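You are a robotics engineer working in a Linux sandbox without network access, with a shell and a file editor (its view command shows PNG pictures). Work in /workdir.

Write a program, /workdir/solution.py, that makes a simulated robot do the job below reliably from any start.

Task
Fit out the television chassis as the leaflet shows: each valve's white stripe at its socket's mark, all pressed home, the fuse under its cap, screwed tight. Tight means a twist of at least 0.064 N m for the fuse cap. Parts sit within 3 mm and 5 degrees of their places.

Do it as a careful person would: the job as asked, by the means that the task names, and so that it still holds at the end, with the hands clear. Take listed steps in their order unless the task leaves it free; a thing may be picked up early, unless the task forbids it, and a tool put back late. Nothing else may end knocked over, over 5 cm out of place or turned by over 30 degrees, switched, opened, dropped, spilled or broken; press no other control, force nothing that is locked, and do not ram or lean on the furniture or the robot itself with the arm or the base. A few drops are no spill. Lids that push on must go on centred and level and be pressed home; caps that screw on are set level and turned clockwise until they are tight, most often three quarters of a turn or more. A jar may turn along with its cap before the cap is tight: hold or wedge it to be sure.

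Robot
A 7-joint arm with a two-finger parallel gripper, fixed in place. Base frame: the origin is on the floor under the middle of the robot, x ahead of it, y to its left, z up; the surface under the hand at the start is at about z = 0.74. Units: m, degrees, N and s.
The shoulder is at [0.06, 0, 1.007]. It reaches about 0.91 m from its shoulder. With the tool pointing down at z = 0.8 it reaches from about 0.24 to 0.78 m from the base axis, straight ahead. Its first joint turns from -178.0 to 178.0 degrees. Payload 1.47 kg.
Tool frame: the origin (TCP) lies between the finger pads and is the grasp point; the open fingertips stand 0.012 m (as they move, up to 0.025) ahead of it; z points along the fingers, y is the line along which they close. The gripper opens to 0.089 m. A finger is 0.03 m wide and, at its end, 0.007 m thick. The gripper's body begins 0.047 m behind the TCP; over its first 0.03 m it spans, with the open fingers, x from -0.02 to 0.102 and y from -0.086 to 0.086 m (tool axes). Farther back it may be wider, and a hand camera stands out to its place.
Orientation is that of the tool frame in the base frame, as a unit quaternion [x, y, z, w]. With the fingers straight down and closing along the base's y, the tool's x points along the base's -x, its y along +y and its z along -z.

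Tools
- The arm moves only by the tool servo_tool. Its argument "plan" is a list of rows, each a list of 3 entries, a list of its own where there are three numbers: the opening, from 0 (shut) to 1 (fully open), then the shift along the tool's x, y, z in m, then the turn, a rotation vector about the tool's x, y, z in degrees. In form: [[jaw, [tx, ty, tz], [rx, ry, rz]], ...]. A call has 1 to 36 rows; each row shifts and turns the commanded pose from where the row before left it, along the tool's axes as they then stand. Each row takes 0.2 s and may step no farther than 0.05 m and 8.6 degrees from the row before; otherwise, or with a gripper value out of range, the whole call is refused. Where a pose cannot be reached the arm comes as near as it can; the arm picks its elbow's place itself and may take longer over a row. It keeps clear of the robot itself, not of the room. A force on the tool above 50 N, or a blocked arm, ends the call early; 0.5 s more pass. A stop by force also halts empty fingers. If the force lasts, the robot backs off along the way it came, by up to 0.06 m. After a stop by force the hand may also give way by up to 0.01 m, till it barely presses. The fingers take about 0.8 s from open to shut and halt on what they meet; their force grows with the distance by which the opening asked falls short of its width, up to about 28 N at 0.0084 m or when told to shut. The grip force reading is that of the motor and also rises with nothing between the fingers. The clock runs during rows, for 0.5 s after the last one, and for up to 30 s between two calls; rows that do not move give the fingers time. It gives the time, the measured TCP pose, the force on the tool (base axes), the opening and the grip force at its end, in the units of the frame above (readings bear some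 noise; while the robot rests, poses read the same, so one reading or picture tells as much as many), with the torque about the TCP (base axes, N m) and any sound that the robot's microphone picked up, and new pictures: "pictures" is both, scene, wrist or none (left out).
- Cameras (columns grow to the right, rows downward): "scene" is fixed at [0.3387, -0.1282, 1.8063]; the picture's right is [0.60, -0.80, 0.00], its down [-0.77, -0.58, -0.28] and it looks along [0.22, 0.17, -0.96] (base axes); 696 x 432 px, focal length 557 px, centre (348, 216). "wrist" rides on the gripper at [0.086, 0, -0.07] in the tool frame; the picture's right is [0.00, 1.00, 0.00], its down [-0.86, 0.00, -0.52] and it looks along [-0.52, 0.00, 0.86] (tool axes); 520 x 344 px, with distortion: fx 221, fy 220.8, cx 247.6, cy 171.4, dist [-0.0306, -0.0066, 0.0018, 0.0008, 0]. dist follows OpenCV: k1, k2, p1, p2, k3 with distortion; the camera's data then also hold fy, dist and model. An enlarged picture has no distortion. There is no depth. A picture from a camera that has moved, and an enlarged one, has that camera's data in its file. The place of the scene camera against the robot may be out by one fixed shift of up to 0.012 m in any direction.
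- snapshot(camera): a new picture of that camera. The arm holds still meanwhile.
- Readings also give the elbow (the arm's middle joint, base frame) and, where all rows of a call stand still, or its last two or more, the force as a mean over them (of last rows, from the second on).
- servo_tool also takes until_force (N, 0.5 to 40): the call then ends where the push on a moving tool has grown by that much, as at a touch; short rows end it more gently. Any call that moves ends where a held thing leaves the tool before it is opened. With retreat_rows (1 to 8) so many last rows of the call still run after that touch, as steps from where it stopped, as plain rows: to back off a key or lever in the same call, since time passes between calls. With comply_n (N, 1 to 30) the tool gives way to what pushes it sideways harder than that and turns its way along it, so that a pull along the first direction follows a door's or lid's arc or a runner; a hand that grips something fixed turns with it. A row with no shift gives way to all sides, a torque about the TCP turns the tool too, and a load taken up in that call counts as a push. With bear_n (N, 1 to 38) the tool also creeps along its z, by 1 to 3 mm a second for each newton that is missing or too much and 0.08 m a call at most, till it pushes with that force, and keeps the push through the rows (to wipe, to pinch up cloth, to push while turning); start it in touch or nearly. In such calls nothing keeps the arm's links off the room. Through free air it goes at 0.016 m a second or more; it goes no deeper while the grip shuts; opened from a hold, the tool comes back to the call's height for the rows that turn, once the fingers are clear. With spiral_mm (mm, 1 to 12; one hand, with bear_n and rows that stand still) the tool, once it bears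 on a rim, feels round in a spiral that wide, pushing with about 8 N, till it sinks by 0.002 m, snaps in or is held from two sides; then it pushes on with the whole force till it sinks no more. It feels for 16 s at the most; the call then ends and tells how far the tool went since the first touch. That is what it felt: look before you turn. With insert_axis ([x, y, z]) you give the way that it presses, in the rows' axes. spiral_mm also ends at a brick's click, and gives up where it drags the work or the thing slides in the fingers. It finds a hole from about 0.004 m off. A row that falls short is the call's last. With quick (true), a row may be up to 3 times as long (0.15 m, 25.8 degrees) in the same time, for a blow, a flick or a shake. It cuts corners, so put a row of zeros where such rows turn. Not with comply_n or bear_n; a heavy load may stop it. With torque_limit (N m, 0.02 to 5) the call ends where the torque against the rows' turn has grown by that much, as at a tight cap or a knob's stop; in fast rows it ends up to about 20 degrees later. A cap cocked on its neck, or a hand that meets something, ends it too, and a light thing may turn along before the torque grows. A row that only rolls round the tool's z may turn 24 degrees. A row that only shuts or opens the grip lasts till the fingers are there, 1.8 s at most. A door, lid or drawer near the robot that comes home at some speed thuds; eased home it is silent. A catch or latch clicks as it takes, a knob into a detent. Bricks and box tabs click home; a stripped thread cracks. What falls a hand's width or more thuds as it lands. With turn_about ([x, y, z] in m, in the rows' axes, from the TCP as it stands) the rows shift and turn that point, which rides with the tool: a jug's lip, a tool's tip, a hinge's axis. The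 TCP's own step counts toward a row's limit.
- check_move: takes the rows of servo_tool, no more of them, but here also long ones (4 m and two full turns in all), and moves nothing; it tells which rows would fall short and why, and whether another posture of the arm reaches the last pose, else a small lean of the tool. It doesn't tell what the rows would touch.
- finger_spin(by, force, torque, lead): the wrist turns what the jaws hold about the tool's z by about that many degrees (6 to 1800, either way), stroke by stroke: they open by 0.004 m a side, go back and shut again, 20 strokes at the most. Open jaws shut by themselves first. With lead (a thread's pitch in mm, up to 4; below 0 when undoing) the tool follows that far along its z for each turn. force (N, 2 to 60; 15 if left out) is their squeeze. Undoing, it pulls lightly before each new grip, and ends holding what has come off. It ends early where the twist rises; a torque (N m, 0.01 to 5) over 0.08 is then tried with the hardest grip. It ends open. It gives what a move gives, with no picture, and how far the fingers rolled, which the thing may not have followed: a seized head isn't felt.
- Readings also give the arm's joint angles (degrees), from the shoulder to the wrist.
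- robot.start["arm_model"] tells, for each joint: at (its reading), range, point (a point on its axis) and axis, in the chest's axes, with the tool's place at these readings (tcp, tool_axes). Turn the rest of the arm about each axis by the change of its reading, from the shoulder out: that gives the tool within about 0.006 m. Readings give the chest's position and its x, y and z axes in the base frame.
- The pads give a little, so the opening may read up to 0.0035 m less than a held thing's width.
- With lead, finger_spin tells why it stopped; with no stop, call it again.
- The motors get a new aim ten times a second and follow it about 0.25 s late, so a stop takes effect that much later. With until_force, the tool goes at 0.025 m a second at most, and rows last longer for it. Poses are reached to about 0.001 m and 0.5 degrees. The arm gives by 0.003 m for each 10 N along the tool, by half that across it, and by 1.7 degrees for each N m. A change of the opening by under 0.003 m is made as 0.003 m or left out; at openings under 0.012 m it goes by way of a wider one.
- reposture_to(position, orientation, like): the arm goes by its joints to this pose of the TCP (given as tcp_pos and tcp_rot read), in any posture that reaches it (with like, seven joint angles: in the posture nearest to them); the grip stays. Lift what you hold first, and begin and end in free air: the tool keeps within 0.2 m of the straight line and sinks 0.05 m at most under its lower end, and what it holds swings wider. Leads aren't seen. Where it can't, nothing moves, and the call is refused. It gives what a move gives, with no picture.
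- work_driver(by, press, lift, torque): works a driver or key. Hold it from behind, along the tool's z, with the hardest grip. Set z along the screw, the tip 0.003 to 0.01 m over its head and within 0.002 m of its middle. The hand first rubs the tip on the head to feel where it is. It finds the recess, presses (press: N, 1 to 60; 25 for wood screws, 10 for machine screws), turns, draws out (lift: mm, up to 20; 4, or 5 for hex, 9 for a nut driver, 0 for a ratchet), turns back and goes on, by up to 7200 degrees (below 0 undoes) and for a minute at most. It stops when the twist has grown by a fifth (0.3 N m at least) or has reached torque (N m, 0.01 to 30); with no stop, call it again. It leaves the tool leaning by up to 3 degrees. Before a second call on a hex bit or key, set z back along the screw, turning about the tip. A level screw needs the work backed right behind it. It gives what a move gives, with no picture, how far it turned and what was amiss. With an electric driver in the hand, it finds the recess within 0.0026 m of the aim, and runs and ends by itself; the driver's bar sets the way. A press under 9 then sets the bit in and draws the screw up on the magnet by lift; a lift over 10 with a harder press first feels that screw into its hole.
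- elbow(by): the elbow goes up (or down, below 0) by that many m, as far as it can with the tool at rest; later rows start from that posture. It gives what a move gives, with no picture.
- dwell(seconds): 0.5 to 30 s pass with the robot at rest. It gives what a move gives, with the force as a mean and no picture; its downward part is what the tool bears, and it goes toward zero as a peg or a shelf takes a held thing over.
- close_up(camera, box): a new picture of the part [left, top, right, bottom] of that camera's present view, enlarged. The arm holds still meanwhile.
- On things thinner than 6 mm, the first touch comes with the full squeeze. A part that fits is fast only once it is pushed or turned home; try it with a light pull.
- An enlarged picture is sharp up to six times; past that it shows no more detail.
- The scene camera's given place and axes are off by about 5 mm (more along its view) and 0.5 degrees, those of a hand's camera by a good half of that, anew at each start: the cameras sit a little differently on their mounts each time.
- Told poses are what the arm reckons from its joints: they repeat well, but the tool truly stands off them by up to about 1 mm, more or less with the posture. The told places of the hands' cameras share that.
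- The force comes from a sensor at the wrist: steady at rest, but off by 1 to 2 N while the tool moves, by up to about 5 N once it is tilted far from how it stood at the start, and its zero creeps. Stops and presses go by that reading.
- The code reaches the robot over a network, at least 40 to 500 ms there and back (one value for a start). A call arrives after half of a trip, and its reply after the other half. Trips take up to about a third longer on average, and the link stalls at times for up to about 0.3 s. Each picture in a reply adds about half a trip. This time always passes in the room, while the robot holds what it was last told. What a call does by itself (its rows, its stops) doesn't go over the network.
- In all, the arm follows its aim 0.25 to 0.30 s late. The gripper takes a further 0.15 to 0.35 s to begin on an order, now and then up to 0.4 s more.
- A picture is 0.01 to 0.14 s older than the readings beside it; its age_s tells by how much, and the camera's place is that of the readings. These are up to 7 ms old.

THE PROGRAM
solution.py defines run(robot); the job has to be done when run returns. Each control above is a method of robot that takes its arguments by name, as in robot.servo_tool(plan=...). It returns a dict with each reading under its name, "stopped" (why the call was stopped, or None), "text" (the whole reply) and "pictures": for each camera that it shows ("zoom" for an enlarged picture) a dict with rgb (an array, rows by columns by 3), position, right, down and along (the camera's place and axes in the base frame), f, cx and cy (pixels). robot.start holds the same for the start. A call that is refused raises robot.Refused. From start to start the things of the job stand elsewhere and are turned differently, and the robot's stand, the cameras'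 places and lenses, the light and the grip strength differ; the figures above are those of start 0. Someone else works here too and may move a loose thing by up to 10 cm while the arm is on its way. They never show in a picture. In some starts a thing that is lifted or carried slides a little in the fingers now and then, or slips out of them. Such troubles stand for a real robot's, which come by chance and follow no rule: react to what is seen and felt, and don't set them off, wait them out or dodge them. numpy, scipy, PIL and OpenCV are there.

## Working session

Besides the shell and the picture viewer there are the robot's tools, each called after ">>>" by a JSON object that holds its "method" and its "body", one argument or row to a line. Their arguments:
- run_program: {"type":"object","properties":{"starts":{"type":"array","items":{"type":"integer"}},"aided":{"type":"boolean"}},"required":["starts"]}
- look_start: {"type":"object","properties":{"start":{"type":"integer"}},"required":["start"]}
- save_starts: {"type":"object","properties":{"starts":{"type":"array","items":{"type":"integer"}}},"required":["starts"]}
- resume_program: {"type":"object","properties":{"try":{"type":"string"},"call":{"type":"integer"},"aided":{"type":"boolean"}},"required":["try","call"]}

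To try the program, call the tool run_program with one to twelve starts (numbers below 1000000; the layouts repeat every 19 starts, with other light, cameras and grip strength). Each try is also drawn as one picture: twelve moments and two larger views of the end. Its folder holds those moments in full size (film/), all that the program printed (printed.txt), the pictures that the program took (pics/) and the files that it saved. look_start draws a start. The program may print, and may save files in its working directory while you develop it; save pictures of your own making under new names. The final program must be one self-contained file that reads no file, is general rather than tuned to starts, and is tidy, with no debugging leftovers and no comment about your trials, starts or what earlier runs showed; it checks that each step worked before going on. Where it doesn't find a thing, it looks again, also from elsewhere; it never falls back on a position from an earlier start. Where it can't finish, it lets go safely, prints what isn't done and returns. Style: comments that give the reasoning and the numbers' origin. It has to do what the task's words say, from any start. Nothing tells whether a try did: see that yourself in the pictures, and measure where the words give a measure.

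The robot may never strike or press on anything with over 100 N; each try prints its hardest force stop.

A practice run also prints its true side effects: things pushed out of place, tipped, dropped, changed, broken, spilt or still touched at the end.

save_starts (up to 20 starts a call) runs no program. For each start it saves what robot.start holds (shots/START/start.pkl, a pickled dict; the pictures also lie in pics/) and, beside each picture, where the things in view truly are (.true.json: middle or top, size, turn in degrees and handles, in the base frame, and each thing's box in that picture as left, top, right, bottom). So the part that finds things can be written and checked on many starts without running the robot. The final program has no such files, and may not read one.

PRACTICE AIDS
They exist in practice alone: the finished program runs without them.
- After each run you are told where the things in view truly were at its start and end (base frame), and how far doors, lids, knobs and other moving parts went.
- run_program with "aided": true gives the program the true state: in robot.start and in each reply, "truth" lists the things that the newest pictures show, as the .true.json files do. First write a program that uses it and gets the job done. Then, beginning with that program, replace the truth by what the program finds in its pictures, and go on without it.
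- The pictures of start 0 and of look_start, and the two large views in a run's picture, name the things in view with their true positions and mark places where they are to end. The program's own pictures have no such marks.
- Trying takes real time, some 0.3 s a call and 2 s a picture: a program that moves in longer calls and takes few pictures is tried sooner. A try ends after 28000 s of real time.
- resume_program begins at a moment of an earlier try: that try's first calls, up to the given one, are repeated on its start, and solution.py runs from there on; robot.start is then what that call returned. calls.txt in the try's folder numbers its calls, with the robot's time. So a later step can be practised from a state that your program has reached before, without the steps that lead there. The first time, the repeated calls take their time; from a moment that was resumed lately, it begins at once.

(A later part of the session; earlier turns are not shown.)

```bash
cd /workdir && cat src/30_vision.py src/40_bench.py
```

```text
# ---------------------------------------------------------------------------------------------
# Seeing: pictures, and shapes fitted to them
# ---------------------------------------------------------------------------------------------

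class Optics:
    """What all pictures share: the error of the camera's mount (a shift and a rotation vector
    in the camera's axes), the hue of the chassis's grey, the colours against that, and the
    bodies that carry each ground colour, once they are known."""

    def __init__(self):
        self.mount = np.zeros(6)
        self.grey = np.zeros(2)
        self.colours = np.array([row[1:] for row in COLOURS], np.float32)
        self.grounds = {}


class View:
    """An enlarged (and so undistorted) wrist picture; in_front holds the hand's own solids."""

    def __init__(self, picture, optics, in_front):
        self.optics, self.in_front = optics, in_front
        self.size = np.array(np.shape(picture["rgb"])[1::-1]) // 2 * 2
        self.rgb = np.asarray(picture["rgb"])[:self.size[1], :self.size[0]]
        self.f = picture["f"]
        self.centre = np.array([picture["cx"], picture["cy"]]) - 0.5  # pixel centres are whole
        self.told_eye = np.array(picture["position"])
        self.told_axes = np.array([picture["right"], picture["down"], picture["along"]])
        self.contrast = self.shares = None
        self.remount()
        self.ignore([])

    def remount(self):
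        self.eye = self.told_eye + self.optics.mount[:3] @ self.told_axes
        self.axes = rotation(self.optics.mount[3:]).T @ self.told_axes

    def project(self, points):
        local = (points - self.eye) @ self.axes.T
        return self.centre + self.f * local[..., :2] / np.maximum(local[..., 2:], MM)

    def on_plane(self, pixels, height):
        ray = np.c_[(pixels - self.centre) / self.f, np.ones(len(pixels))] @ self.axes
        return self.eye + ray * (height - self.eye[2]) / np.minimum(ray[:, 2:], -0.01)

    def shows(self, points, border=3):
        pixels = self.project(points)
        return ((pixels > border) & (pixels < self.size - border)).all(-1)

    def sample(self, image, pixels):
        """Values of an image of this view's size at pixels (rows, columns, 2)."""
        return cv2.remap(image, pixels.astype(np.float32), None, cv2.INTER_LINEAR,
                         borderMode=cv2.BORDER_REPLICATE)

    def gradients(self):
        """Products gxx, gxy, gyy of the colour's gradient against the brightness nearby, in
        units of a weak edge: three times the grain, or 2 % a pixel. The offset of 20 keeps the
        grain of dark parts from counting."""
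        if self.contrast is None:
            image = cv2.GaussianBlur(self.rgb.astype(np.float32), (0, 0), 0.9)
            level = cv2.blur(cv2.blur(image, (9, 9)), (9, 9)) + 20
            gx, gy = (cv2.Sobel(image, -1, *order, scale=1 / 8) / level
                      for order in ((1, 0), (0, 1)))
            products = np.dstack([dot(gx, gx), dot(gx, gy), dot(gy, gy)])
            grain = np.median(products[::4, ::4, 0] + products[::4, ::4, 2])
            self.contrast = products / np.float32(max(9 * grain, 0.02 ** 2))
        return self.contrast

    def hues(self):
        """log(red / green), log(blue / green) and log brightness, at half the resolution."""
        small = cv2.resize(self.rgb.astype(np.float32), None, fx=0.5, fy=0.5,
                           interpolation=cv2.INTER_AREA)
        r, g, b = np.moveaxis(np.log(cv2.GaussianBlur(small, (0, 0), 0.6) + 4), -1, 0)
        grey = self.optics.grey
        return np.dstack([r - g - grey[0], b - g - grey[1], (r + g + b) / 3]).astype(np.float32)

    def cover(self, outlines):
        """A half-resolution mask of where the hulls of these sets of points show."""
        mask = np.zeros(self.size[::-1] // 2, np.uint8)
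        for outline in outlines:
            if ((outline - self.eye) @ self.axes[2]).max() > 0.02:
                corners = np.clip(self.project(outline) / 2, -5000, 5000).astype(np.int32)
                cv2.fillConvexPoly(mask, cv2.convexHull(corners), 1)
        return mask > 0

    def possible_grounds(self):
        """For each ground colour, a mask of where it may show, with two pixels to spare."""
        masks = [np.ones(self.size[::-1] // 2, bool)] * GROUNDS
        for name, bodies in self.optics.grounds.items():
            mask = self.cover(body.solids.outlines()[0] for body in bodies)
            masks[COLOUR_NAMES.index(name)] = binary_dilation(mask, iterations=2)
            if name == "mat":
                masks[COLOUR_NAMES.index("table")] = binary_dilation(~mask, iterations=2)
        return masks

    def features(self, possible):
        """The hues, with brightness taken against the light that falls on the ground nearby."""
        hues = self.hues()
        light = weight = 0
        for (mean, spread), where in zip(self.optics.colours[:GROUNDS], possible):
            off = (hues[..., :2] - mean[:2]) / spread[:2]
            match = np.exp(-dot(off, off) / 4) * where + np.float32(1e-4)
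            light, weight = light + match * (hues[..., 2] - mean[2]), weight + match
        blur = 0.1 * self.f / 2 / 4  # a tenth of a radian: some 3 cm on the bench
        both = cv2.resize(np.dstack([light, weight]), None, fx=0.25, fy=0.25,
                          interpolation=cv2.INTER_AREA)
        both = cv2.resize(cv2.GaussianBlur(both, (0, 0), blur), hues.shape[1::-1])
        hues[..., 2] -= both[..., 0] / both[..., 1]
        return hues

    def colour_shares(self):
        """For each pixel and colour, its chance (0 to 255). A part's colour competes only with
        the ground's, since parts share their colours; a ground colour competes with all."""
        if self.shares is None:
            possible = self.possible_grounds()
            features = self.features(possible)
            likely = np.zeros(features.shape[:2] + (len(COLOUR_NAMES),), np.float32)
            for (name, *_), (mean, spread) in zip(COLOURS, self.optics.colours):
                off = (features - mean) / spread
                density = (1 + dot(off, off) / 6) ** -4.5 / spread.prod()  # Student's t
                likely[..., COLOUR_NAMES.index(name)] += density
            likely[..., :GROUNDS] *= np.dstack(possible)
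            rivals = likely + likely[..., :GROUNDS].sum(-1, keepdims=True) + 12  # 12: any colour
            rivals[..., :GROUNDS] = likely.sum(-1, keepdims=True) + 12
            self.shares = (255 * likely / rivals).astype(np.uint8)
        return self.shares

    def cells(self, points):
        """Row and column of points in the half-resolution images."""
        pixels = ((self.project(points) + 0.5) / 2).astype(int)
        pixels = np.clip(pixels, 0, self.size // 2 - 1)
        return pixels[..., 1], pixels[..., 0]

    def ignore(self, outlines):
        """Let the colours of known things, and of the hand, not count in a search."""
        self.counts = ~self.cover([*outlines, *self.in_front.outlines()])

    def sees(self, points, solids):
        """Which points lie in the picture with nothing in front of them."""
        seen = self.shows(points)
        if seen.any():
            solids = Solids.join([solids, self.in_front])
            centre = points[seen].mean(0)
            radius = norm(points[seen] - centre).max() + 0.02
            solids = solids.near(np.linspace(centre, self.eye, 12), radius)
            seen[seen] = ~solids.hide(points[seen], self.eye)
        return seen


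COARSE = (4, 3, 3, 2, 2, 1.5, 1, 1, 0.7, 0.5)  # search widths (mm) from a guess some 5 mm off
FINE = (1.5, 1, 1, 0.7, 0.5, 0.4, 0.3, 0.3)
FLAT = np.eye(6)[[0, 1, 5]]  # motions of a thing that stays on its level
LEVEL = np.eye(6)[[0, 1, 2, 5]]
UPRIGHT = np.eye(6)[:3]


def visible_edges(body, view, others):
    """Indices of the body's edge points that the view shows."""
    edges, eye = body.shape.edges, apply(inverse(body.T), view.eye)[0]
    rays = unit(eye - edges[:, :3])
    first, second = dot(rays, edges[:, 6:9]), dot(rays, edges[:, 9:12])
    drawn = np.where(edges[:, 12] > 0, np.maximum(first, second) > 0.1, first * second < 0)
    chosen = np.flatnonzero(drawn & (np.abs(dot(rays, edges[:, 3:6])) < 0.95))
    chosen = chosen[view.sees(apply(body.T, edges[chosen, :3]), others)]
    if len(body.shape.solids.half) > 1:
        chosen = chosen[~body.shape.solids.hide(edges[chosen, :3], eye, own=True)]
    return chosen


def match_edges(body, view, chosen, spread):
    """Search the picture across each edge point for an edge that runs the same way.

    Returns the points, the directions searched, the offsets found along them and their
    support (0 to 1). Edges near the expected place count more, by a bell of that spread.
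    """
    edges = body.shape.edges[chosen]
    points = apply(body.T, edges[:, :3])
    tangents = edges[:, 3:6] @ body.T[:3, :3].T
    across = unit(cross(points - view.eye, tangents))
    pixels = view.project(points)
    normal = unit(view.project(points + 0.1 * MM * tangents) - pixels)[:, ::-1] * [-1, 1]
    scale = dot(view.project(points + 0.1 * MM * across) - pixels, normal) / (0.1 * MM)
    spread = np.maximum(spread * np.abs(scale), 0.7)[:, None]  # now in pixels
    reach = int(min(2.5 * spread.max() + 2, 45))
    steps = np.arange(-reach, reach + 1.0)
    g = view.sample(view.gradients(), pixels[:, None] + steps[:, None] * normal[:, None])
    nx, ny = normal[:, :1], normal[:, 1:]
    power = np.maximum(g[..., 0] * nx * nx + 2 * g[..., 1] * nx * ny + g[..., 2] * ny * ny, 0)
    strength = np.sqrt(power)
    aligned = np.maximum(power - 3 * (g[..., 0] + g[..., 2] - power), 0)[:, 1:-1]
    before, here, after = strength[:, :-2], strength[:, 1:-1], strength[:, 2:]
    peak = (here > before) & (here >= after)
    where = steps[1:-1] + peak * (after - before) / np.maximum(4 * here - 2 * (before + after), 1e-6)
    weight = peak * aligned / (aligned + 1) * np.exp(-0.5 * (where / spread) ** 2)
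    pull = weight * np.sqrt(here)  # between two edges, lean toward the stronger
    offsets = dot(pull, where) / (pull.sum(1) + 1e-9) / scale
    return points, across, offsets, weight.max(1)


def fit(body, views, others, spreads, free=None, with_mount=False):
    """Move the body till its edges lie on those of the pictures, from coarse to fine (mm).

    free: rows (move, spin) that span the motions allowed; all six if left out.
    with_mount: also correct the camera's mount, which needs views from all round.
    """
    free = np.eye(6) if free is None else np.array(free, float)
    count = len(free) + 6 * with_mount
    arm = max(0.015, body.shape.solids.half.max())
    damping = 0.3 * np.r_[free ** 2 @ np.repeat([1, arm ** 2], 3), np.repeat([0.03, 0.002], 3)]
    for step, spread in enumerate(spreads):
        if step % 3 == 0:
            chosen = [visible_edges(body, view, others) for view in views]
        normal, pull = np.diag(damping[:count]), np.zeros(count)
        for view, indices in zip(views, chosen):
            if len(indices):
                points, across, offsets, weights = match_edges(body, view, indices, spread * MM)
                J = np.c_[across, cross(points - body.middle, across)] @ free.T
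                if with_mount:
                    J = np.c_[J, -across @ view.axes.T,
                              -cross(points - view.eye, across) @ view.axes.T]
                normal += (J.T * weights) @ J
                pull += (J.T * weights) @ offsets
        # Soft matches pull only part of the way, so each step is lengthened.
        change = 1.4 * np.linalg.solve(normal, pull)
        motion = change[:len(free)] @ free
        body.T = nudge(body.T, motion[:3], motion[3:], body.middle)
        if with_mount:
            views[0].optics.mount += change[-6:]
            for view in views:
                view.remount()
    return body


def edge_support(body, views, others, spread=0.5):
    """The support of every edge point that the views show."""
    found = [match_edges(body, view, chosen, spread * MM)[3] for view in views
             for chosen in [visible_edges(body, view, others)] if len(chosen)]
    return np.concatenate(found) if found else np.zeros(1)


def find_stripe(valve_, views, others):
    """The angle by which a standing valve's stripe lies off its -x, and how far round the base
    from the camera it was seen; None if no view shows it.

    The stripe is 14 degrees wide and at least half as bright again as the base on both sides.
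    A millimetre across the view makes 4 degrees, so the valve is refitted in each view alone.
    """
    normals = heading(np.arange(360.0) + 180)
    points = 14.6 * MM * normals + np.arange(5, 17, 2)[:, None, None] * MM * Z
    found = []
    for view in views:
        toward = view.eye - valve_.T[:3, 3]
        across = np.r_[unit(cross(Z, toward)), 0, 0, 0]
        T = fit(part_at(valve_.kind, valve_.T), [view], others, FINE, [across]).T
        spots = apply(T, points.reshape(-1, 3))
        seen = view.sees(spots, others).reshape(-1, 360).mean(0) > 0.6
        green = view.sample(view.rgb[..., 1], view.project(spots).reshape(-1, 360, 2))
        level = np.log(np.median(green, axis=0) + 8)
        rise = np.roll(level, -3) - np.roll(level, 3)
        aside = angle(normals @ T[:3, :3].T, toward * [1, 1, 0])
        score = np.minimum(np.roll(rise, 7), -np.roll(rise, -7))
        score *= np.roll(seen, 10) * np.roll(seen, -10) * (aside < 62)
        if score.max() > 0.3 and angle(toward, Z) > 20:
            span = score.argmax() + np.arange(-13, 14)
            bright = level[span % 360] - max(level[span[[0, -1]] % 360])
            bright = np.clip(bright / bright.max(), 0.25, 0.75) - 0.25
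            found.append((aside[score.argmax()], wrap(np.average(span, weights=bright))))
    return min(found)[::-1] if found else None


def colour_match(shape, poses, views):
    """For each pose, the share of the shape's picture that has the right colour, less a part
    for such colour 4 mm outside its outline. Patches that do not count weigh a
    little against it, so that a glimpse is not taken for a match."""
    paint, edges = shape.paint, shape.edges[::len(shape.edges) // 130 * 2 + 1]
    colours = paint[:, 7].astype(int)
    outward, own = edges[:, 6:9] + edges[:, 9:12], np.unique(colours)
    centres = apply(poses, paint[:, :3].mean(0))[:, 0]
    sums = np.zeros((4, len(poses)))

    def add(row, which, points, weights, values):
        points = (poses[which, :3, :3] @ points[..., None])[..., 0] + poses[which, :3, 3]
        cells = view.cells(points)
        counts = view.counts[cells] * view.shows(points)
        sums[row] += np.bincount(which, weights * counts * values(cells) / 255, len(poses))
        sums[row + 1] += np.bincount(which, weights * (0.15 + 0.85 * counts), len(poses))

    for view in views:
        shown = np.flatnonzero(view.shows(centres, 10))
        for some in np.array_split(shown, len(shown) // 3000 + 1) if len(shown) else ():
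< truncated lines 289-398 >
...   return [thing for thing in things if thing]

    def solids(self, *without):
        return solids_of(body for body in self.fixtures + self.parts if body not in without)

    def clutter(self, *without):
        """Outlines of the things whose colours could be taken for a part's."""
        return [*self.chassis.solids.outlines()[1:], apply(self.leaflet.T, LEAFLET_CORNERS),
                *solids_of(part for part in self.parts if part not in without).outlines()]

    def seat_pose(self, kind, number):
        return self.chassis.T @ shift(np.array(SEATS[kind][number]) * MM)

    def move_chassis(self, T):
        """Give the chassis a new pose; what is seated on it goes along."""
        for part in self.parts:
            if part.seat is not None:
                part.T = T @ inverse(self.chassis.T) @ part.T
        self.chassis.T = T

    def spot_chassis(self, view, heights):
        """The chassis's pose from one picture, or None. Every red spot is tried as the red
        socket at every turn; colours count against the grey between the sockets."""
        hues = view.hues()
        paint = CHASSIS.paint[CHASSIS.paint[:, 5] > 0.9]
        colours = paint[:, 7].astype(int)
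        plain = colours == COLOUR_NAMES.index("chassis")
        rows = [[row[0] for row in COLOURS].index(COLOUR_NAMES[number]) for number in colours]
        mean, spread = self.optics.colours[rows].transpose(1, 0, 2)
        red = cv2.blur(hues[..., 0] + hues[..., 1], (3, 3))
        rows, columns = np.nonzero(red > max(np.median(red) + 0.4, red.max() - 0.6))
        pixels = 2 * np.c_[columns, rows][::len(rows) // 150 + 1] + 0.5
        socket = np.array(SEATS[FAT][0]) * MM
        turns = turn(Z, np.arange(0, 360, 2.0))[:, None]
        best, best_score = None, 0.45
        for height in heights if len(pixels) else ():
            poses = (pose(turns, view.on_plane(pixels, height + socket[2])) @ shift(-socket))
            poses = poses.reshape(-1, 4, 4)
            seen = hues[view.cells(apply(poses, paint[:, :3]))]
            off = (seen - seen[:, plain].mean(1, keepdims=True) - mean) / spread
            scores = (1 / (1 + dot(off, off) / 12)) @ (paint[:, 6] / paint[:, 6].sum())
            if scores.max() > best_score:
                best, best_score = poses[scores.argmax()], scores.max()
        return best

    def calibrate(self, views):
        """Fit the chassis and the camera's mount together, then take the grey's hue.
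        Returns the mean support of the chassis's edges."""
        nothing = solids_of([])
        fit(self.chassis, views, nothing, (8, 6, 6), LEVEL)
        fit(self.chassis, views, nothing, (6, 5) + COARSE + 2 * FINE, LEVEL, with_mount=True)
        plain = CHASSIS.paint[CHASSIS.paint[:, 7] == COLOUR_NAMES.index("chassis"), :3]
        self.optics.grey += median_hue(views, apply(self.chassis.T, plain))
        self.optics.grounds["chassis"] = [self.chassis]
        top = self.chassis.T[2, 3] - CHASSIS_HEIGHT - MAT_HEIGHT
        self.table = Body(TABLE, shift([0.6, 0, top]))
        return edge_support(self.chassis, views, nothing).mean()

    def area(self, step, centre=None, radius=None):
        """A grid of table points: round a place, or all that lie near enough to the chassis."""
        if centre is None:
            centre, half = self.chassis.middle + 0.035 * X, np.array([0.33, 0.62])
        else:
            half = np.array([radius, radius])
        xy = centre[:2] + grid(*(np.arange(-h, h, step) for h in half))
        return np.c_[xy, np.full(len(xy), self.table.T[2, 3])]

    def find_outline(self, image, points, half):
        """The pose of the rectangle with the highest values of a map just inside its outline
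        and the lowest just outside; x points away from the robot. None if there is none."""
        image = image.reshape(len(np.unique(points[:, 0])), -1).astype(np.float32)
        step = norm(points[1] - points[0])
        reach = int(norm(half) / step) + 4
        offsets = grid(*[np.arange(-reach, reach + 1) * step] * 2)
        best, best_score = None, 0.25
        for yaw in azimuth(self.chassis.T[:3, 0]) + np.arange(-45, 45, 1.5):
            outside = (np.abs(offsets @ turn(Z, yaw)[:2, :2]) - half).max(1)
            kernel = -np.sign(outside) * (np.abs(outside) < 0.01)
            kernel = (kernel / (kernel > 0).sum()).reshape(2 * reach + 1, -1)
            scores = cv2.filter2D(image, -1, kernel, borderType=cv2.BORDER_REPLICATE)
            if scores.max() > best_score:
                best, best_score = pose(turn(Z, yaw), points[scores.argmax()]), scores.max()
        return best

    def find_fixture(self, shape, views):
        """The mat, rack, block or leaflet, or None."""
        half, slope = shape.solids.half[0, :2], np.eye(4)
        if shape is LEAFLET:  # sought by its lowest strip: what hides the table behind the mat
            points = self.area(4 * MM) + 4 * MM * Z
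            image = 1 - mosaic(views, points, ["table"], unseen=1)
            image[apply(inverse(self.mat.T), points)[:, 0] < MAT.solids.half[0, 0] + 0.01] = 0
            half, slope = np.array([0.02, half[1]]), pose(turn(Y, -LEAFLET_SLOPE), -0.02 * X)
        elif shape is MAT:
            points = self.area(4 * MM) + MAT_HEIGHT * Z
            image = mosaic(views, points, ["mat", "wood"])
        else:
            points = self.area(4 * MM) + (MAT_HEIGHT + WOOD_HEIGHT) * Z
            image = mosaic(views, points, ["wood"])
            if shape is BLOCK:
                image[self.rack.solids.distances(points)[0] < 0.02] = 0
        T = self.find_outline(image, points, half)
        if T is None:
            return None
        # Things that lie against its ends can mislead the map, so its edges decide lengthwise.
        slides = np.arange(-0.12, 0.121, 0.006) if shape is LEAFLET else [0]
        body = max((Body(shape, T @ slope @ shift(slide * Y)) for slide in slides),
                   key=lambda body: (edge_support(body, views, self.solids(), 4) - 0.3).sum())
        fit(body, views, self.solids(), (8, 6) + COARSE, FLAT)
        return body if edge_support(body, views, self.solids(), 1.5).mean() > 0.35 else None

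    def find_fixtures(self, views):
        """Fill in the fixtures that are still missing; True if all are then known."""
        if not self.mat:  # most of the area is bare table, so the median hue is the table's
            self.optics.colours[0, 0, :2] = median_hue(views, self.area(0.02))
        self.mat = self.mat or self.find_fixture(MAT, views)
        self.rack = self.rack or self.find_fixture(RACK, views)
        self.block = self.block or self.rack and self.find_fixture(BLOCK, views)
        self.leaflet = self.leaflet or self.mat and self.find_fixture(LEAFLET, views)
        if len(self.fixtures) < 6:
            return False
        self.optics.grounds.update(mat=[self.mat], wood=[self.rack, self.block])
        for view in views:
            view.shares = None
        return True

    def find_bare_ground(self, views):
        """Places round which, for 4 cm, the views show nothing but level table or mat."""
        places = self.area(0.03)
        places = places[places[:, 0] > self.chassis.middle[0] - 0.25]  # not by the table's edge
        patches = (places[:, None] + grid(*[np.linspace(-0.04, 0.04, 5)] * 2, [0])).reshape(-1, 3)
        patches[:, 2] = self.mat.solids.top(patches, patches[:, 2])
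        bare = mosaic(views, patches, ["table", "mat"]).reshape(len(places), -1).min(1) > 0.4
        heights = patches[:, 2].reshape(len(places), -1)
        places[:, 2] = heights[:, 0]
        self.bare = places[bare & (np.ptp(heights, axis=1) < MM)]

    def guesses(self, kind, views, centre, radius):
        """Poses in which a part could rest, at all places that show one of its colours."""
        places = self.area(np.clip(kind.width / 6, 2 * MM, 5 * MM), centre, radius)
        places = places[sum(view.shows(places + 0.02 * Z, 15) for view in views) >= 2]
        ground = self.mat.solids.top(places, places[:, 2])
        raised = solids_of([self.rack, self.block, self.chassis]).only([0, 1, 2]).top(places, ground)
        places = np.r_[np.c_[places[:, :2], ground], np.c_[places[:, :2], raised][raised > ground]]
        turns = rest_turns(kind)
        drops = np.round(lowest(kind, turns) / (4 * MM)) * 4 * MM
        colours = {COLOUR_NAMES[int(number)] for number in kind.shape.paint[:, 7]}
        poses = [shift(apply(self.block.T, FUSE_HOLES * MM))[:2 * (kind is FUSE)]]
        for drop in np.unique(drops):
            middles = places + drop * Z
            middles = middles[mosaic(views, middles, colours) > 0.5]
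            if len(middles):
                middles = middles[self.solids().distances(middles).min(0) > 2.5 * MM]
                some = turns[drops == drop, None]
                middles = middles + (lowest(kind, some) - drop)[..., None] * Z
                poses.append((pose(some, middles) @ shift(-kind.middle)).reshape(-1, 4, 4))
        poses = np.concatenate(poses)
        if kind in VALVES:  # upright in the rack, a valve has its spigot down a hole
            poses = poses[(poses[:, 2, 2] < 0.99) | (poses[:, 2, 3] < self.rack.T[2, 3] + 5 * MM)]
        return poses

    def rate(self, part, views, others):
        """How well a part explains the pictures, from 0 to 1: edges and colours both count.
        Pictures in which it has no edge to show say nothing."""
        edges = edge_support(part, views, others)
        return np.sqrt(edges.sum() / (len(edges) + 10)
                       * colour_match(part.shape, part.T[None], views)[0])

    def settle_ends(self, part, views, others, spreads, free=None):
        """Fit a part both ways round; return the better fit and by how much it is better."""
        both = [fit(one, views, others, spreads, free) for one in (part.flipped(), part)]
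        if part.kind.ring:
            votes = [(edge_support(Body(part.kind.ring, one.T), views, others) - 0.38).sum()
                     for one in both]
        else:
            votes = [100 * self.rate(one, views, others) for one in both]
        return both[int(votes[1] >= votes[0])], abs(votes[1] - votes[0])

    def refine(self, part, views):
        """A guess, fitted to the sharpest pictures of it and rated."""
        near = sorted((view for view in views if view.shows(part.middle, 15)),
                      key=lambda view: norm(view.eye - part.middle) / view.f)[:6]
        others = self.solids().near(part.middle[None], 0.25)
        if len(near) < 2:
            part.rating = 0
            return part
        free = LEVEL if abs(part.axis[2]) > 0.9999 else None  # what stands, stays upright
        fit(part, near, others, (4, 3, 2, 1.5) if part.kind.size > 0.02 else (2, 2, 1.5, 1), free)
        if self.rate(part, near, others) > 0.3:
            part, _ = self.settle_ends(part, near, others, COARSE[4:], free)
        part.rating = self.rate(part, near, others) * self.rests(part)
        return part

    def rests(self, part):
        """Whether a pose is possible: touching something, and neither in the table nor in
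        another part. The limits allow for a rough fit."""
        gap = part.middle[2] - lowest(part.kind, part.T[:3, :3]) - self.table.T[2, 3]
        raised = solids_of([self.mat, self.rack, self.block, self.chassis])
        floor = raised.top(part.middle + grid(*[(-0.01, 0.01)] * 2, [0]), self.table.T[2, 3])
        return (-4 * MM < gap < floor.max() - self.table.T[2, 3] + 0.012
                and not any(overlap(part, other) for other in self.parts))

    def missing(self, kind):
        return kind.count - sum(part.kind is kind for part in self.parts)

    def find_parts(self, views, centre=None, radius=None, hint=None):
        """Search the views for missing parts, everywhere or round a place. Returns leads: the
        fits that were not good enough, best first, which may be worth a closer look.

        Large kinds come first and what is found no longer counts, so that a piece of a large
        part is not taken for a small one. At each place, kinds of like size compete, and so
        does the hint, a part as it was last seen.
        """
        def merit(part):
            return (part.rating - 0.35) * part.kind.size ** 0.5

        leads = []
        for kinds in SIZE_CLASSES:
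            for view in views:
                view.ignore(self.clutter())
            pools = [Guesses(kind, self.guesses(kind, views, centre, radius), views)
                     for kind in kinds if self.missing(kind)]
            hints = [hint] if hint and hint.kind in kinds else []
            patience = 12 if centre is None else 2
            while pools and patience:
                lead = max(pools, key=Guesses.promise)
                if not hints and not lead.promise():
                    break
                place = hint.middle if hints else lead.middles[lead.scores.argmax()]
                tried, hints = hints + [part for pool in pools for part in pool.take(place, 3)], []
                part = max((self.refine(part, views) for part in tried), key=merit)
                if part.rating < 0.45:
                    leads.append(part)
                    patience -= 1
                    continue
                self.parts.append(part)
                for view in views:
                    view.ignore(self.clutter())
                pools = [pool for pool in pools if self.missing(pool.kind)]
                for pool in pools:
                    pool.score_near(part.middle, views)
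        return sorted((part for part in leads if part.rating > 0.2), key=merit, reverse=True)

    def polish(self, part, views):
        """Fit a part finely. What leans by under 8 degrees stands flat on something."""
        others = self.solids(part).near(part.middle[None], 0.25)
        fit(part, views, others, FINE)
        if part.kind is FUSE and part.axis[2] < 0:  # its ends are alike
            part.T = part.flipped().T
        up = np.sign(part.axis[2]) * Z
        if angle(part.axis, up) < 8:
            part.T = nudge(part.T, 0, rotation_vector(swing(part.axis, up)), part.middle)
            fit(part, views, others, FINE[3:], LEVEL if part.kind is SELECTOR else UPRIGHT)

    def recognise(self, part, views):
        """Replace a part by what close views show at its place. Returns the part of its kind
        that is there, or None. Loose neighbours that the views show are refitted too."""
        if part in self.parts:
            self.parts.remove(part)
        place, known = part.middle, list(self.parts)
        self.find_parts(views, place, part.kind.size + 0.01, part)
        for other in self.parts:
            if other.seat is None and sum(view.shows(other.middle, 30) for view in views) > 1:
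                self.polish(other, views)
        found = [other for other in self.parts if other not in known and other.kind is part.kind]
        return min(found, key=lambda other: norm(other.middle - place), default=None)
```

```bash
cd /workdir && sed -n 283,320p src/30_vision.py; sed -n 1,82p src/40_bench.py; cat src/50_space.py
```

```text
        sums[row] += np.bincount(which, weights * counts * values(cells) / 255, len(poses))
        sums[row + 1] += np.bincount(which, weights * (0.15 + 0.85 * counts), len(poses))

    for view in views:
        shown = np.flatnonzero(view.shows(centres, 10))
        for some in np.array_split(shown, len(shown) // 3000 + 1) if len(shown) else ():
            shares = view.colour_shares()
            toward = (unit(view.eye - centres[some])[:, None] @ poses[some, :3, :3])[:, 0]
            facing = toward @ paint[:, 3:6].T
            rows, spots = np.nonzero(facing > 0.25)
            add(0, some[rows], paint[spots, :3], facing[rows, spots] * paint[spots, 6],
                lambda cells: shares[(*cells, colours[spots])])
            rows, spots = np.nonzero((toward @ edges[:, 6:9].T) * (toward @ edges[:, 9:12].T) < 0.04)
            aside = cross(cross(toward[rows], outward[spots]), toward[rows])
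            add(2, some[rows], edges[spots, :3] + 4 * MM * unit(aside), 1,
                lambda cells: shares[cells][:, own].max(1))
    inside, outside = sums[::2] / np.maximum(sums[1::2], 1e-9)
    return inside * (1 - 0.7 * outside)


def mosaic(views, points, colours, unseen=0.0):
    """How far each point looks like one of the colours, as a mean over the views."""
    numbers = [COLOUR_NAMES.index(colour) for colour in colours]
    total, count = np.full(len(points), 1e-9 * unseen), np.full(len(points), 1e-9)
    for view in views:
        shown = np.flatnonzero(view.shows(points))
        shown = shown[view.counts[view.cells(points[shown])]]
        shares = view.colour_shares()[view.cells(points[shown])]
        total[shown] += np.minimum(shares[:, numbers].sum(1) / 255, 1)
        count[shown] += 1
    return total / count


def median_hue(views, points):
    return np.median(np.concatenate([view.hues()[view.cells(points[view.shows(points)])][:, :2]
                                     for view in views]), axis=0)


# ---------------------------------------------------------------------------------------------
# The model of the bench, and how its things are found in pictures
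# ---------------------------------------------------------------------------------------------

SIZE_CLASSES = (FAT, TALL, SHORT, CAN), (SELECTOR, KNOB, FUSE_CAP), (TOP_CAP,), (FUSE,)


def rest_turns(kind):
    """Orientations that a loose part may have: on either end, lying, or propped up."""
    turns = [np.eye(3), turn(Y, 180)]
    for tilt, step in ((90, 15), (28, 45), (62, 45)):
        turns += [turn(Z, a) @ turn(Y, tilt) for a in range(0, 360, step)]
    if kind is SELECTOR:  # the only part that is not round
        turns += [turn(Z, a) for a in range(20, 180, 20)]
        turns += [turn(Z, a) @ turn(Y, 180) for a in range(20, 180, 20)]
        turns += [turn(Z, a) @ turn(X, 90) for a in range(0, 360, 20)]
    return np.array(turns)


def lowest(kind, R):
    """How far the part reaches below its middle in the orientations R."""
    solids = kind.shape.solids
    up = R[..., 2, None, :]
    lean = np.hypot(up[..., 0], up[..., 1])
    across = np.where(solids.round, solids.half[:, 0] * lean,
                      dot(np.abs(up[..., :2]), solids.half[:, :2]))
    along = dot(up, kind.middle - solids.poses[:, :3, 3]) + np.abs(up[..., 2]) * solids.half[:, 2]
    return (across + along).max(-1)


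def overlap(a, b):
    """Whether two parts claim the same room: the core of one lies inside the other."""
    def inside(one, other):
        core = np.linspace(one.kind.bottom + 4 * MM, one.kind.top - 4 * MM, 9)[:, None] * Z
        return other.solids.distances(apply(one.T, core)).min() < -1.5 * MM
    return norm(a.middle - b.middle) < a.kind.size + b.kind.size and (inside(a, b) or inside(b, a))


class Guesses:
    """Poses that a part of one kind might have, scored by colour alone."""

    def __init__(self, kind, poses, views):
        scores = colour_match(kind.shape, poses, views)
        self.kind, self.poses, self.scores = kind, poses[scores > 0.3], scores[scores > 0.3]
        self.middles = apply(self.poses, kind.middle)[:, 0]

    def promise(self):
        return max(self.scores.max(initial=0) - 0.3, 0) * self.kind.size

    def score_near(self, place, views):
        near = (norm(self.middles - place) < 0.1) & (self.scores > 0)
        self.scores[near] = colour_match(self.kind.shape, self.poses[near], views)

    def take(self, place, count):
        """The best few guesses near a place that are unlike each other; they are struck off."""
        for _ in range(count):
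            scores = self.scores * (norm(self.middles - place) < 0.025)
            if scores.max(initial=0) <= 0.3:
                return
            best = self.poses[scores.argmax()]
            alike = norm(self.middles - self.middles[scores.argmax()]) < 0.3 * self.kind.size + 2 * MM
            self.scores[alike & (np.abs(self.poses[:, :3, 2] @ best[:3, 2]) > 0.85)] = 0
            yield part_at(self.kind, best)


class Bench:
    """Where everything is believed to be."""

    def __init__(self):
        self.optics = Optics()
        self.chassis = self.table = self.mat = self.rack = self.block = self.leaflet = None
        self.parts = []
        self.bare = np.zeros((0, 3))

    @property
    def fixtures(self):
        things = self.table, self.mat, self.rack, self.block, self.chassis, self.leaflet
        return [thing for thing in things if thing]

    def solids(self, *without):
        return solids_of(body for body in self.fixtures + self.parts if body not in without)

# ---------------------------------------------------------------------------------------------
# The robot's shape and reach, and the free room round it
# ---------------------------------------------------------------------------------------------

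FULL_OPENING = 88.9 * MM


def knuckle_angle(opening):
    """Each finger rides on a 55 mm link, which points straight ahead at an opening of 18 mm."""
    return np.arccos((opening / MM / 2 - 9) / 55)


def fingertip(opening):
    """How far the fingertips stand ahead of the TCP: 12 mm when open, 25 mm at the most."""
    return (55 * np.sin(knuckle_angle(opening)) - 30) * MM


class Hand:
    """Solids that enclose the gripper at all openings from narrow to wide, and points on them.

    Each point has a grade, the least margin that it must keep (see Room): the fingers may come
    closest to things, then their links, then the body, camera and wrist.
    """

    def __init__(self, narrow, wide):
        inner, outer, tip = narrow / MM / 2, wide / MM / 2, fingertip(narrow) / MM
        elbow = 35 + 54.5 * np.cos(knuckle_angle(wide) - np.radians(30))  # 86 mm when open
        fingers, links = Shape(), Shape()
        for side in (1, -1):
            fingers.solid((-16, side * inner, tip - 10), (16, side * (outer + 8), tip))
            fingers.solid((-16, side * inner, tip - 38), (16, side * (outer + 11.5), tip - 10))
            links.solid((-16, side * inner, tip - 53), (16, side * (outer + 20), tip - 38))
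            links.solid((-16, side * inner, -47), (16, side * (outer + 34), tip - 53))
        links.solid((-18, -elbow, -100), (18, elbow, min(tip - 62, -47)))
        body = (Shape().solid((-22, -53, -77), (22, 53, -47)).solid((-38, -53, -150), (38, 53, -77))
                .solid((72, -16, -100), (106, 16, -62)).solid((38, -12, -140), (80, 12, -85))
                .rod(58, -180, -150).rod(46, -290, -180))
        self.fingers = Solids.join([fingers.solids, links.solids])
        skins = fingers.solids.skin(7 * MM), links.solids.skin(14 * MM), body.solids.skin(28 * MM)
        self.points = np.concatenate(skins)
        self.grades = np.repeat([0, 1, 2], [len(skin) for skin in skins])

    def holding(self, shape, T):
        """This hand with a shape held at the pose T in the tool's frame."""
        hand, skin = copy.copy(self), apply(T, shape.solids.skin(8 * MM))
        hand.points, hand.grades = np.r_[self.points, skin], np.r_[self.grades, [0] * len(skin)]
        return hand


@functools.cache
def hand_for(opening, play=0):
    return Hand(opening, min(opening + play, FULL_OPENING))


class Room:
    """Free room as maps of heights, one for each margin. Nothing on the bench overhangs, so
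    whatever is clear here can also be lifted straight up."""
    CORNER, CELLS = np.array([-0.1, -0.9]), (1300, 1800)  # cells of 1 mm
    ASIDE, ABOVE = (2, 4, 8, 16, 64), (1, 2, 6, 14, 60)  # margins in mm; the last is the arm's
    TIGHT, SNUG, ROOMY, AIRY, ARM = range(5)

    def __init__(self, outlines, floor, limits):
        """outlines: sets of points, each blocking all under its hull; limits: the same for the
        part of the floor that is free at all."""
        def paint(outline, height):
            corners = ((outline[:, :2] - self.CORNER) / MM - 0.5)[:, ::-1] * 16
            cv2.fillConvexPoly(heights, cv2.convexHull(corners.astype(np.int32)),
                               height / MM * 10, shift=4)

        heights = np.full(self.CELLS, 30000, np.int16)  # in tenths of a mm
        paint(limits, floor)
        for outline in sorted(outlines, key=lambda outline: outline[:, 2].max()):
            paint(outline, outline[:, 2].max())
        octagon = np.ones((5, 5), np.uint8)
        octagon[::4, ::4] = 0
        maps = []
        for aside, above in zip(np.diff((0, *self.ASIDE)), self.ABOVE):
            heights = cv2.dilate(heights, octagon, iterations=int(aside) // 2)
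            maps.append(heights + 10 * above)
        self.maps = np.array(maps)

    def above(self, points, grades):
        """How far points lie above all that is within their margins."""
        cells = ((points[..., :2] - self.CORNER) / MM).astype(np.int32)
        rows, columns = (np.clip(cells[..., k], 0, self.CELLS[k] - 1) for k in (0, 1))
        return points[..., 2] - self.maps[grades, rows, columns] * (MM / 10)

    def clear(self, hand, poses, level, strides=(61, 11, 1)):
        """Which poses of the hand keep at least the margin of that level. A sample of its
        points weeds out most of the others quickly."""
        clear = np.ones(len(poses), bool)
        grades = np.maximum(hand.grades, level)
        for stride in strides:
            left = np.flatnonzero(clear)
            for some in np.array_split(left, len(left) // (500 * stride) + 1):
                points = apply(poses[some], hand.points[::stride])
                clear[some] = self.above(points, grades[::stride]).min(1) > 0
        return clear

    def level(self, hand, poses):
        """The highest level at which each pose is clear, or -1."""
        levels = np.full(len(poses), -1)
        for level in range(self.ARM):
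            left = np.flatnonzero(levels == level - 1)
            levels[left] += self.clear(hand, poses[left], level)
        return levels


class Kinematics:
    """The arm as robot.start describes it. The third joint is kept at zero, so that upper arm
    and forearm lie in one upright plane and the elbow stays high."""

    def __init__(self, start, tool):
        model = start["arm_model"]
        chest = pose(np.transpose(start["chest axes"]), start["chest position"])
        self.start_joints, self.start_tool = np.array(model["at"]), tool
        self.points = apply(chest, np.array(model["point"]))
        self.axes = unit(model["axis"] @ chest[:3, :3].T)
        self.low, self.high = np.array(model["range"]).T + [[6], [-6]]  # room for fine moves
        self.high[3] = 148  # folded more, the forearm comes near the robot's stand
        self.shoulder, elbow, wrist = self.points[[1, 3, 5]]
        self.upper, self.lower = norm(elbow - self.shoulder), norm(wrist - elbow)
        self.upper_skew = np.radians(angle(elbow - self.shoulder, self.axes[2]))
        self.lower_skew = np.radians(angle(wrist - elbow, self.axes[4]))
        offset = apply(inverse(tool), wrist)[0]
        self.back, self.aside = -offset[2], norm(offset[:2])  # the wrist lies off the tool's axis

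    def forward(self, joints):
        """Tool poses of postures (n, 7), and points along the core of forearm and wrist."""
        T, points, axes = np.eye(4), [], []
        for point, axis, change in zip(self.points, self.axes, (joints - self.start_joints).T):
            R = turn(axis, change)
            T = T @ pose(R, point - R @ point)
            points.append(apply(T, point)[:, 0])
            axes.append(T[:, :3, :3] @ axis)
        core = [points[5] - back * axes[4] + side * axes[5]
                for back, side in ((0, -0.04), (0, 0.04), (0.1, -0.03), (0.1, 0.03), (0.2, 0))]
        return T @ self.start_tool, np.stack(core, 1)

    def plausible(self, poses):
        """A quick test that rules out most poses that are too far or too near."""
        reach = poses[:, :3, 3] - self.back * poses[:, :3, 2] - self.shoulder
        return (norm(reach) < self.upper + self.lower + self.aside) & (norm(reach[:, :2]) > 0.17)

    def arm_for(self, poses, phases):
        """Joints 1, 2 and 4, the forearm's axis and the sixth joint's axis, if the wrist lies
        off the tool's axis at these phases (which are readings of the last joint)."""
        x, y, z = (poses[..., :3, k] for k in range(3))
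        out = np.cos(phases)[..., None] * x - np.sin(phases)[..., None] * y
        reach = poses[..., :3, 3] - self.back * z - self.aside * out - self.shoulder
        span = norm(reach)
        bend = np.arccos(np.clip((span ** 2 - self.upper ** 2 - self.lower ** 2)
                                 / (2 * self.upper * self.lower), -1, 1))
        first = np.arctan2(reach[..., 1], reach[..., 0])
        second = (np.arccos(reach[..., 2] / span) - self.upper_skew
                  - np.arctan2(self.lower * np.sin(bend), self.upper + self.lower * np.cos(bend)))
        fourth = bend + self.upper_skew + self.lower_skew
        pitch = second + fourth
        forearm = np.stack([np.sin(pitch) * np.cos(first), np.sin(pitch) * np.sin(first),
                            np.cos(pitch)], -1)
        return first, second, fourth, forearm, cross(out, z)

    def solve(self, poses):
        """All postures that reach the poses: for each, the number of its pose and the joints.
        They lie at the phases where the sixth joint's axis is square to the forearm."""
        phases = np.linspace(-np.pi, np.pi, 25)
        skew = dot(*self.arm_for(poses[:, None], phases)[3:])
        numbers, k = np.nonzero(skew[:, :-1] * skew[:, 1:] < 0)
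        share = skew[numbers, k] / (skew[numbers, k] - skew[numbers, k + 1])
        last = phases[k] + share * (phases[1] - phases[0])
        first, second, fourth, forearm, hinge = self.arm_for(poses[numbers], last)
        left, z = heading(np.degrees(first) + 90), poses[numbers, :3, 2]
        fifth = np.arctan2(dot(cross(left, hinge), forearm), dot(left, hinge))
        sixth = np.arctan2(dot(cross(forearm, z), hinge), dot(forearm, z))
        joints = np.degrees(np.c_[first, second, 0 * first, fourth, fifth, sixth, last])
        good = ((joints > self.low) & (joints < self.high)).all(1)
        good &= joints[:, 3] > np.degrees(self.upper_skew + self.lower_skew) + 12  # not stretched
        return numbers[good], joints[good]

    def postures(self, poses, room, like=None):
        """The best posture for each pose that keeps the arm clear, and its cost (inf if there
        is none). Postures cost where the wrist is twisted or nearly straight, where the arm is
        nearly stretched, and by their distance from the posture like."""
        numbers, joints = self.solve(poses)
        best, costs = np.zeros((len(poses), 7)), np.full(len(poses), np.inf)
        if len(joints):
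            cost = ((joints[:, 4] / 120) ** 2 + 0.2 * (joints[:, 6] / 150) ** 4
                    + np.maximum(1 - np.abs(joints[:, 5]) / 25, 0) * 0.5
                    + np.maximum(50 - joints[:, 3], 0) / 20)
            if like is not None:
                cost += np.abs(joints - (like if like.ndim == 1 else like[numbers])).max(1) / 100
            cost[room.above(self.forward(joints)[1], Room.ARM).min(1) < 0] = np.inf
            order = np.argsort(-cost)  # of several values for one place, the last one stays
            best[numbers[order]], costs[numbers[order]] = joints[order], cost[order]
        return best, costs
```

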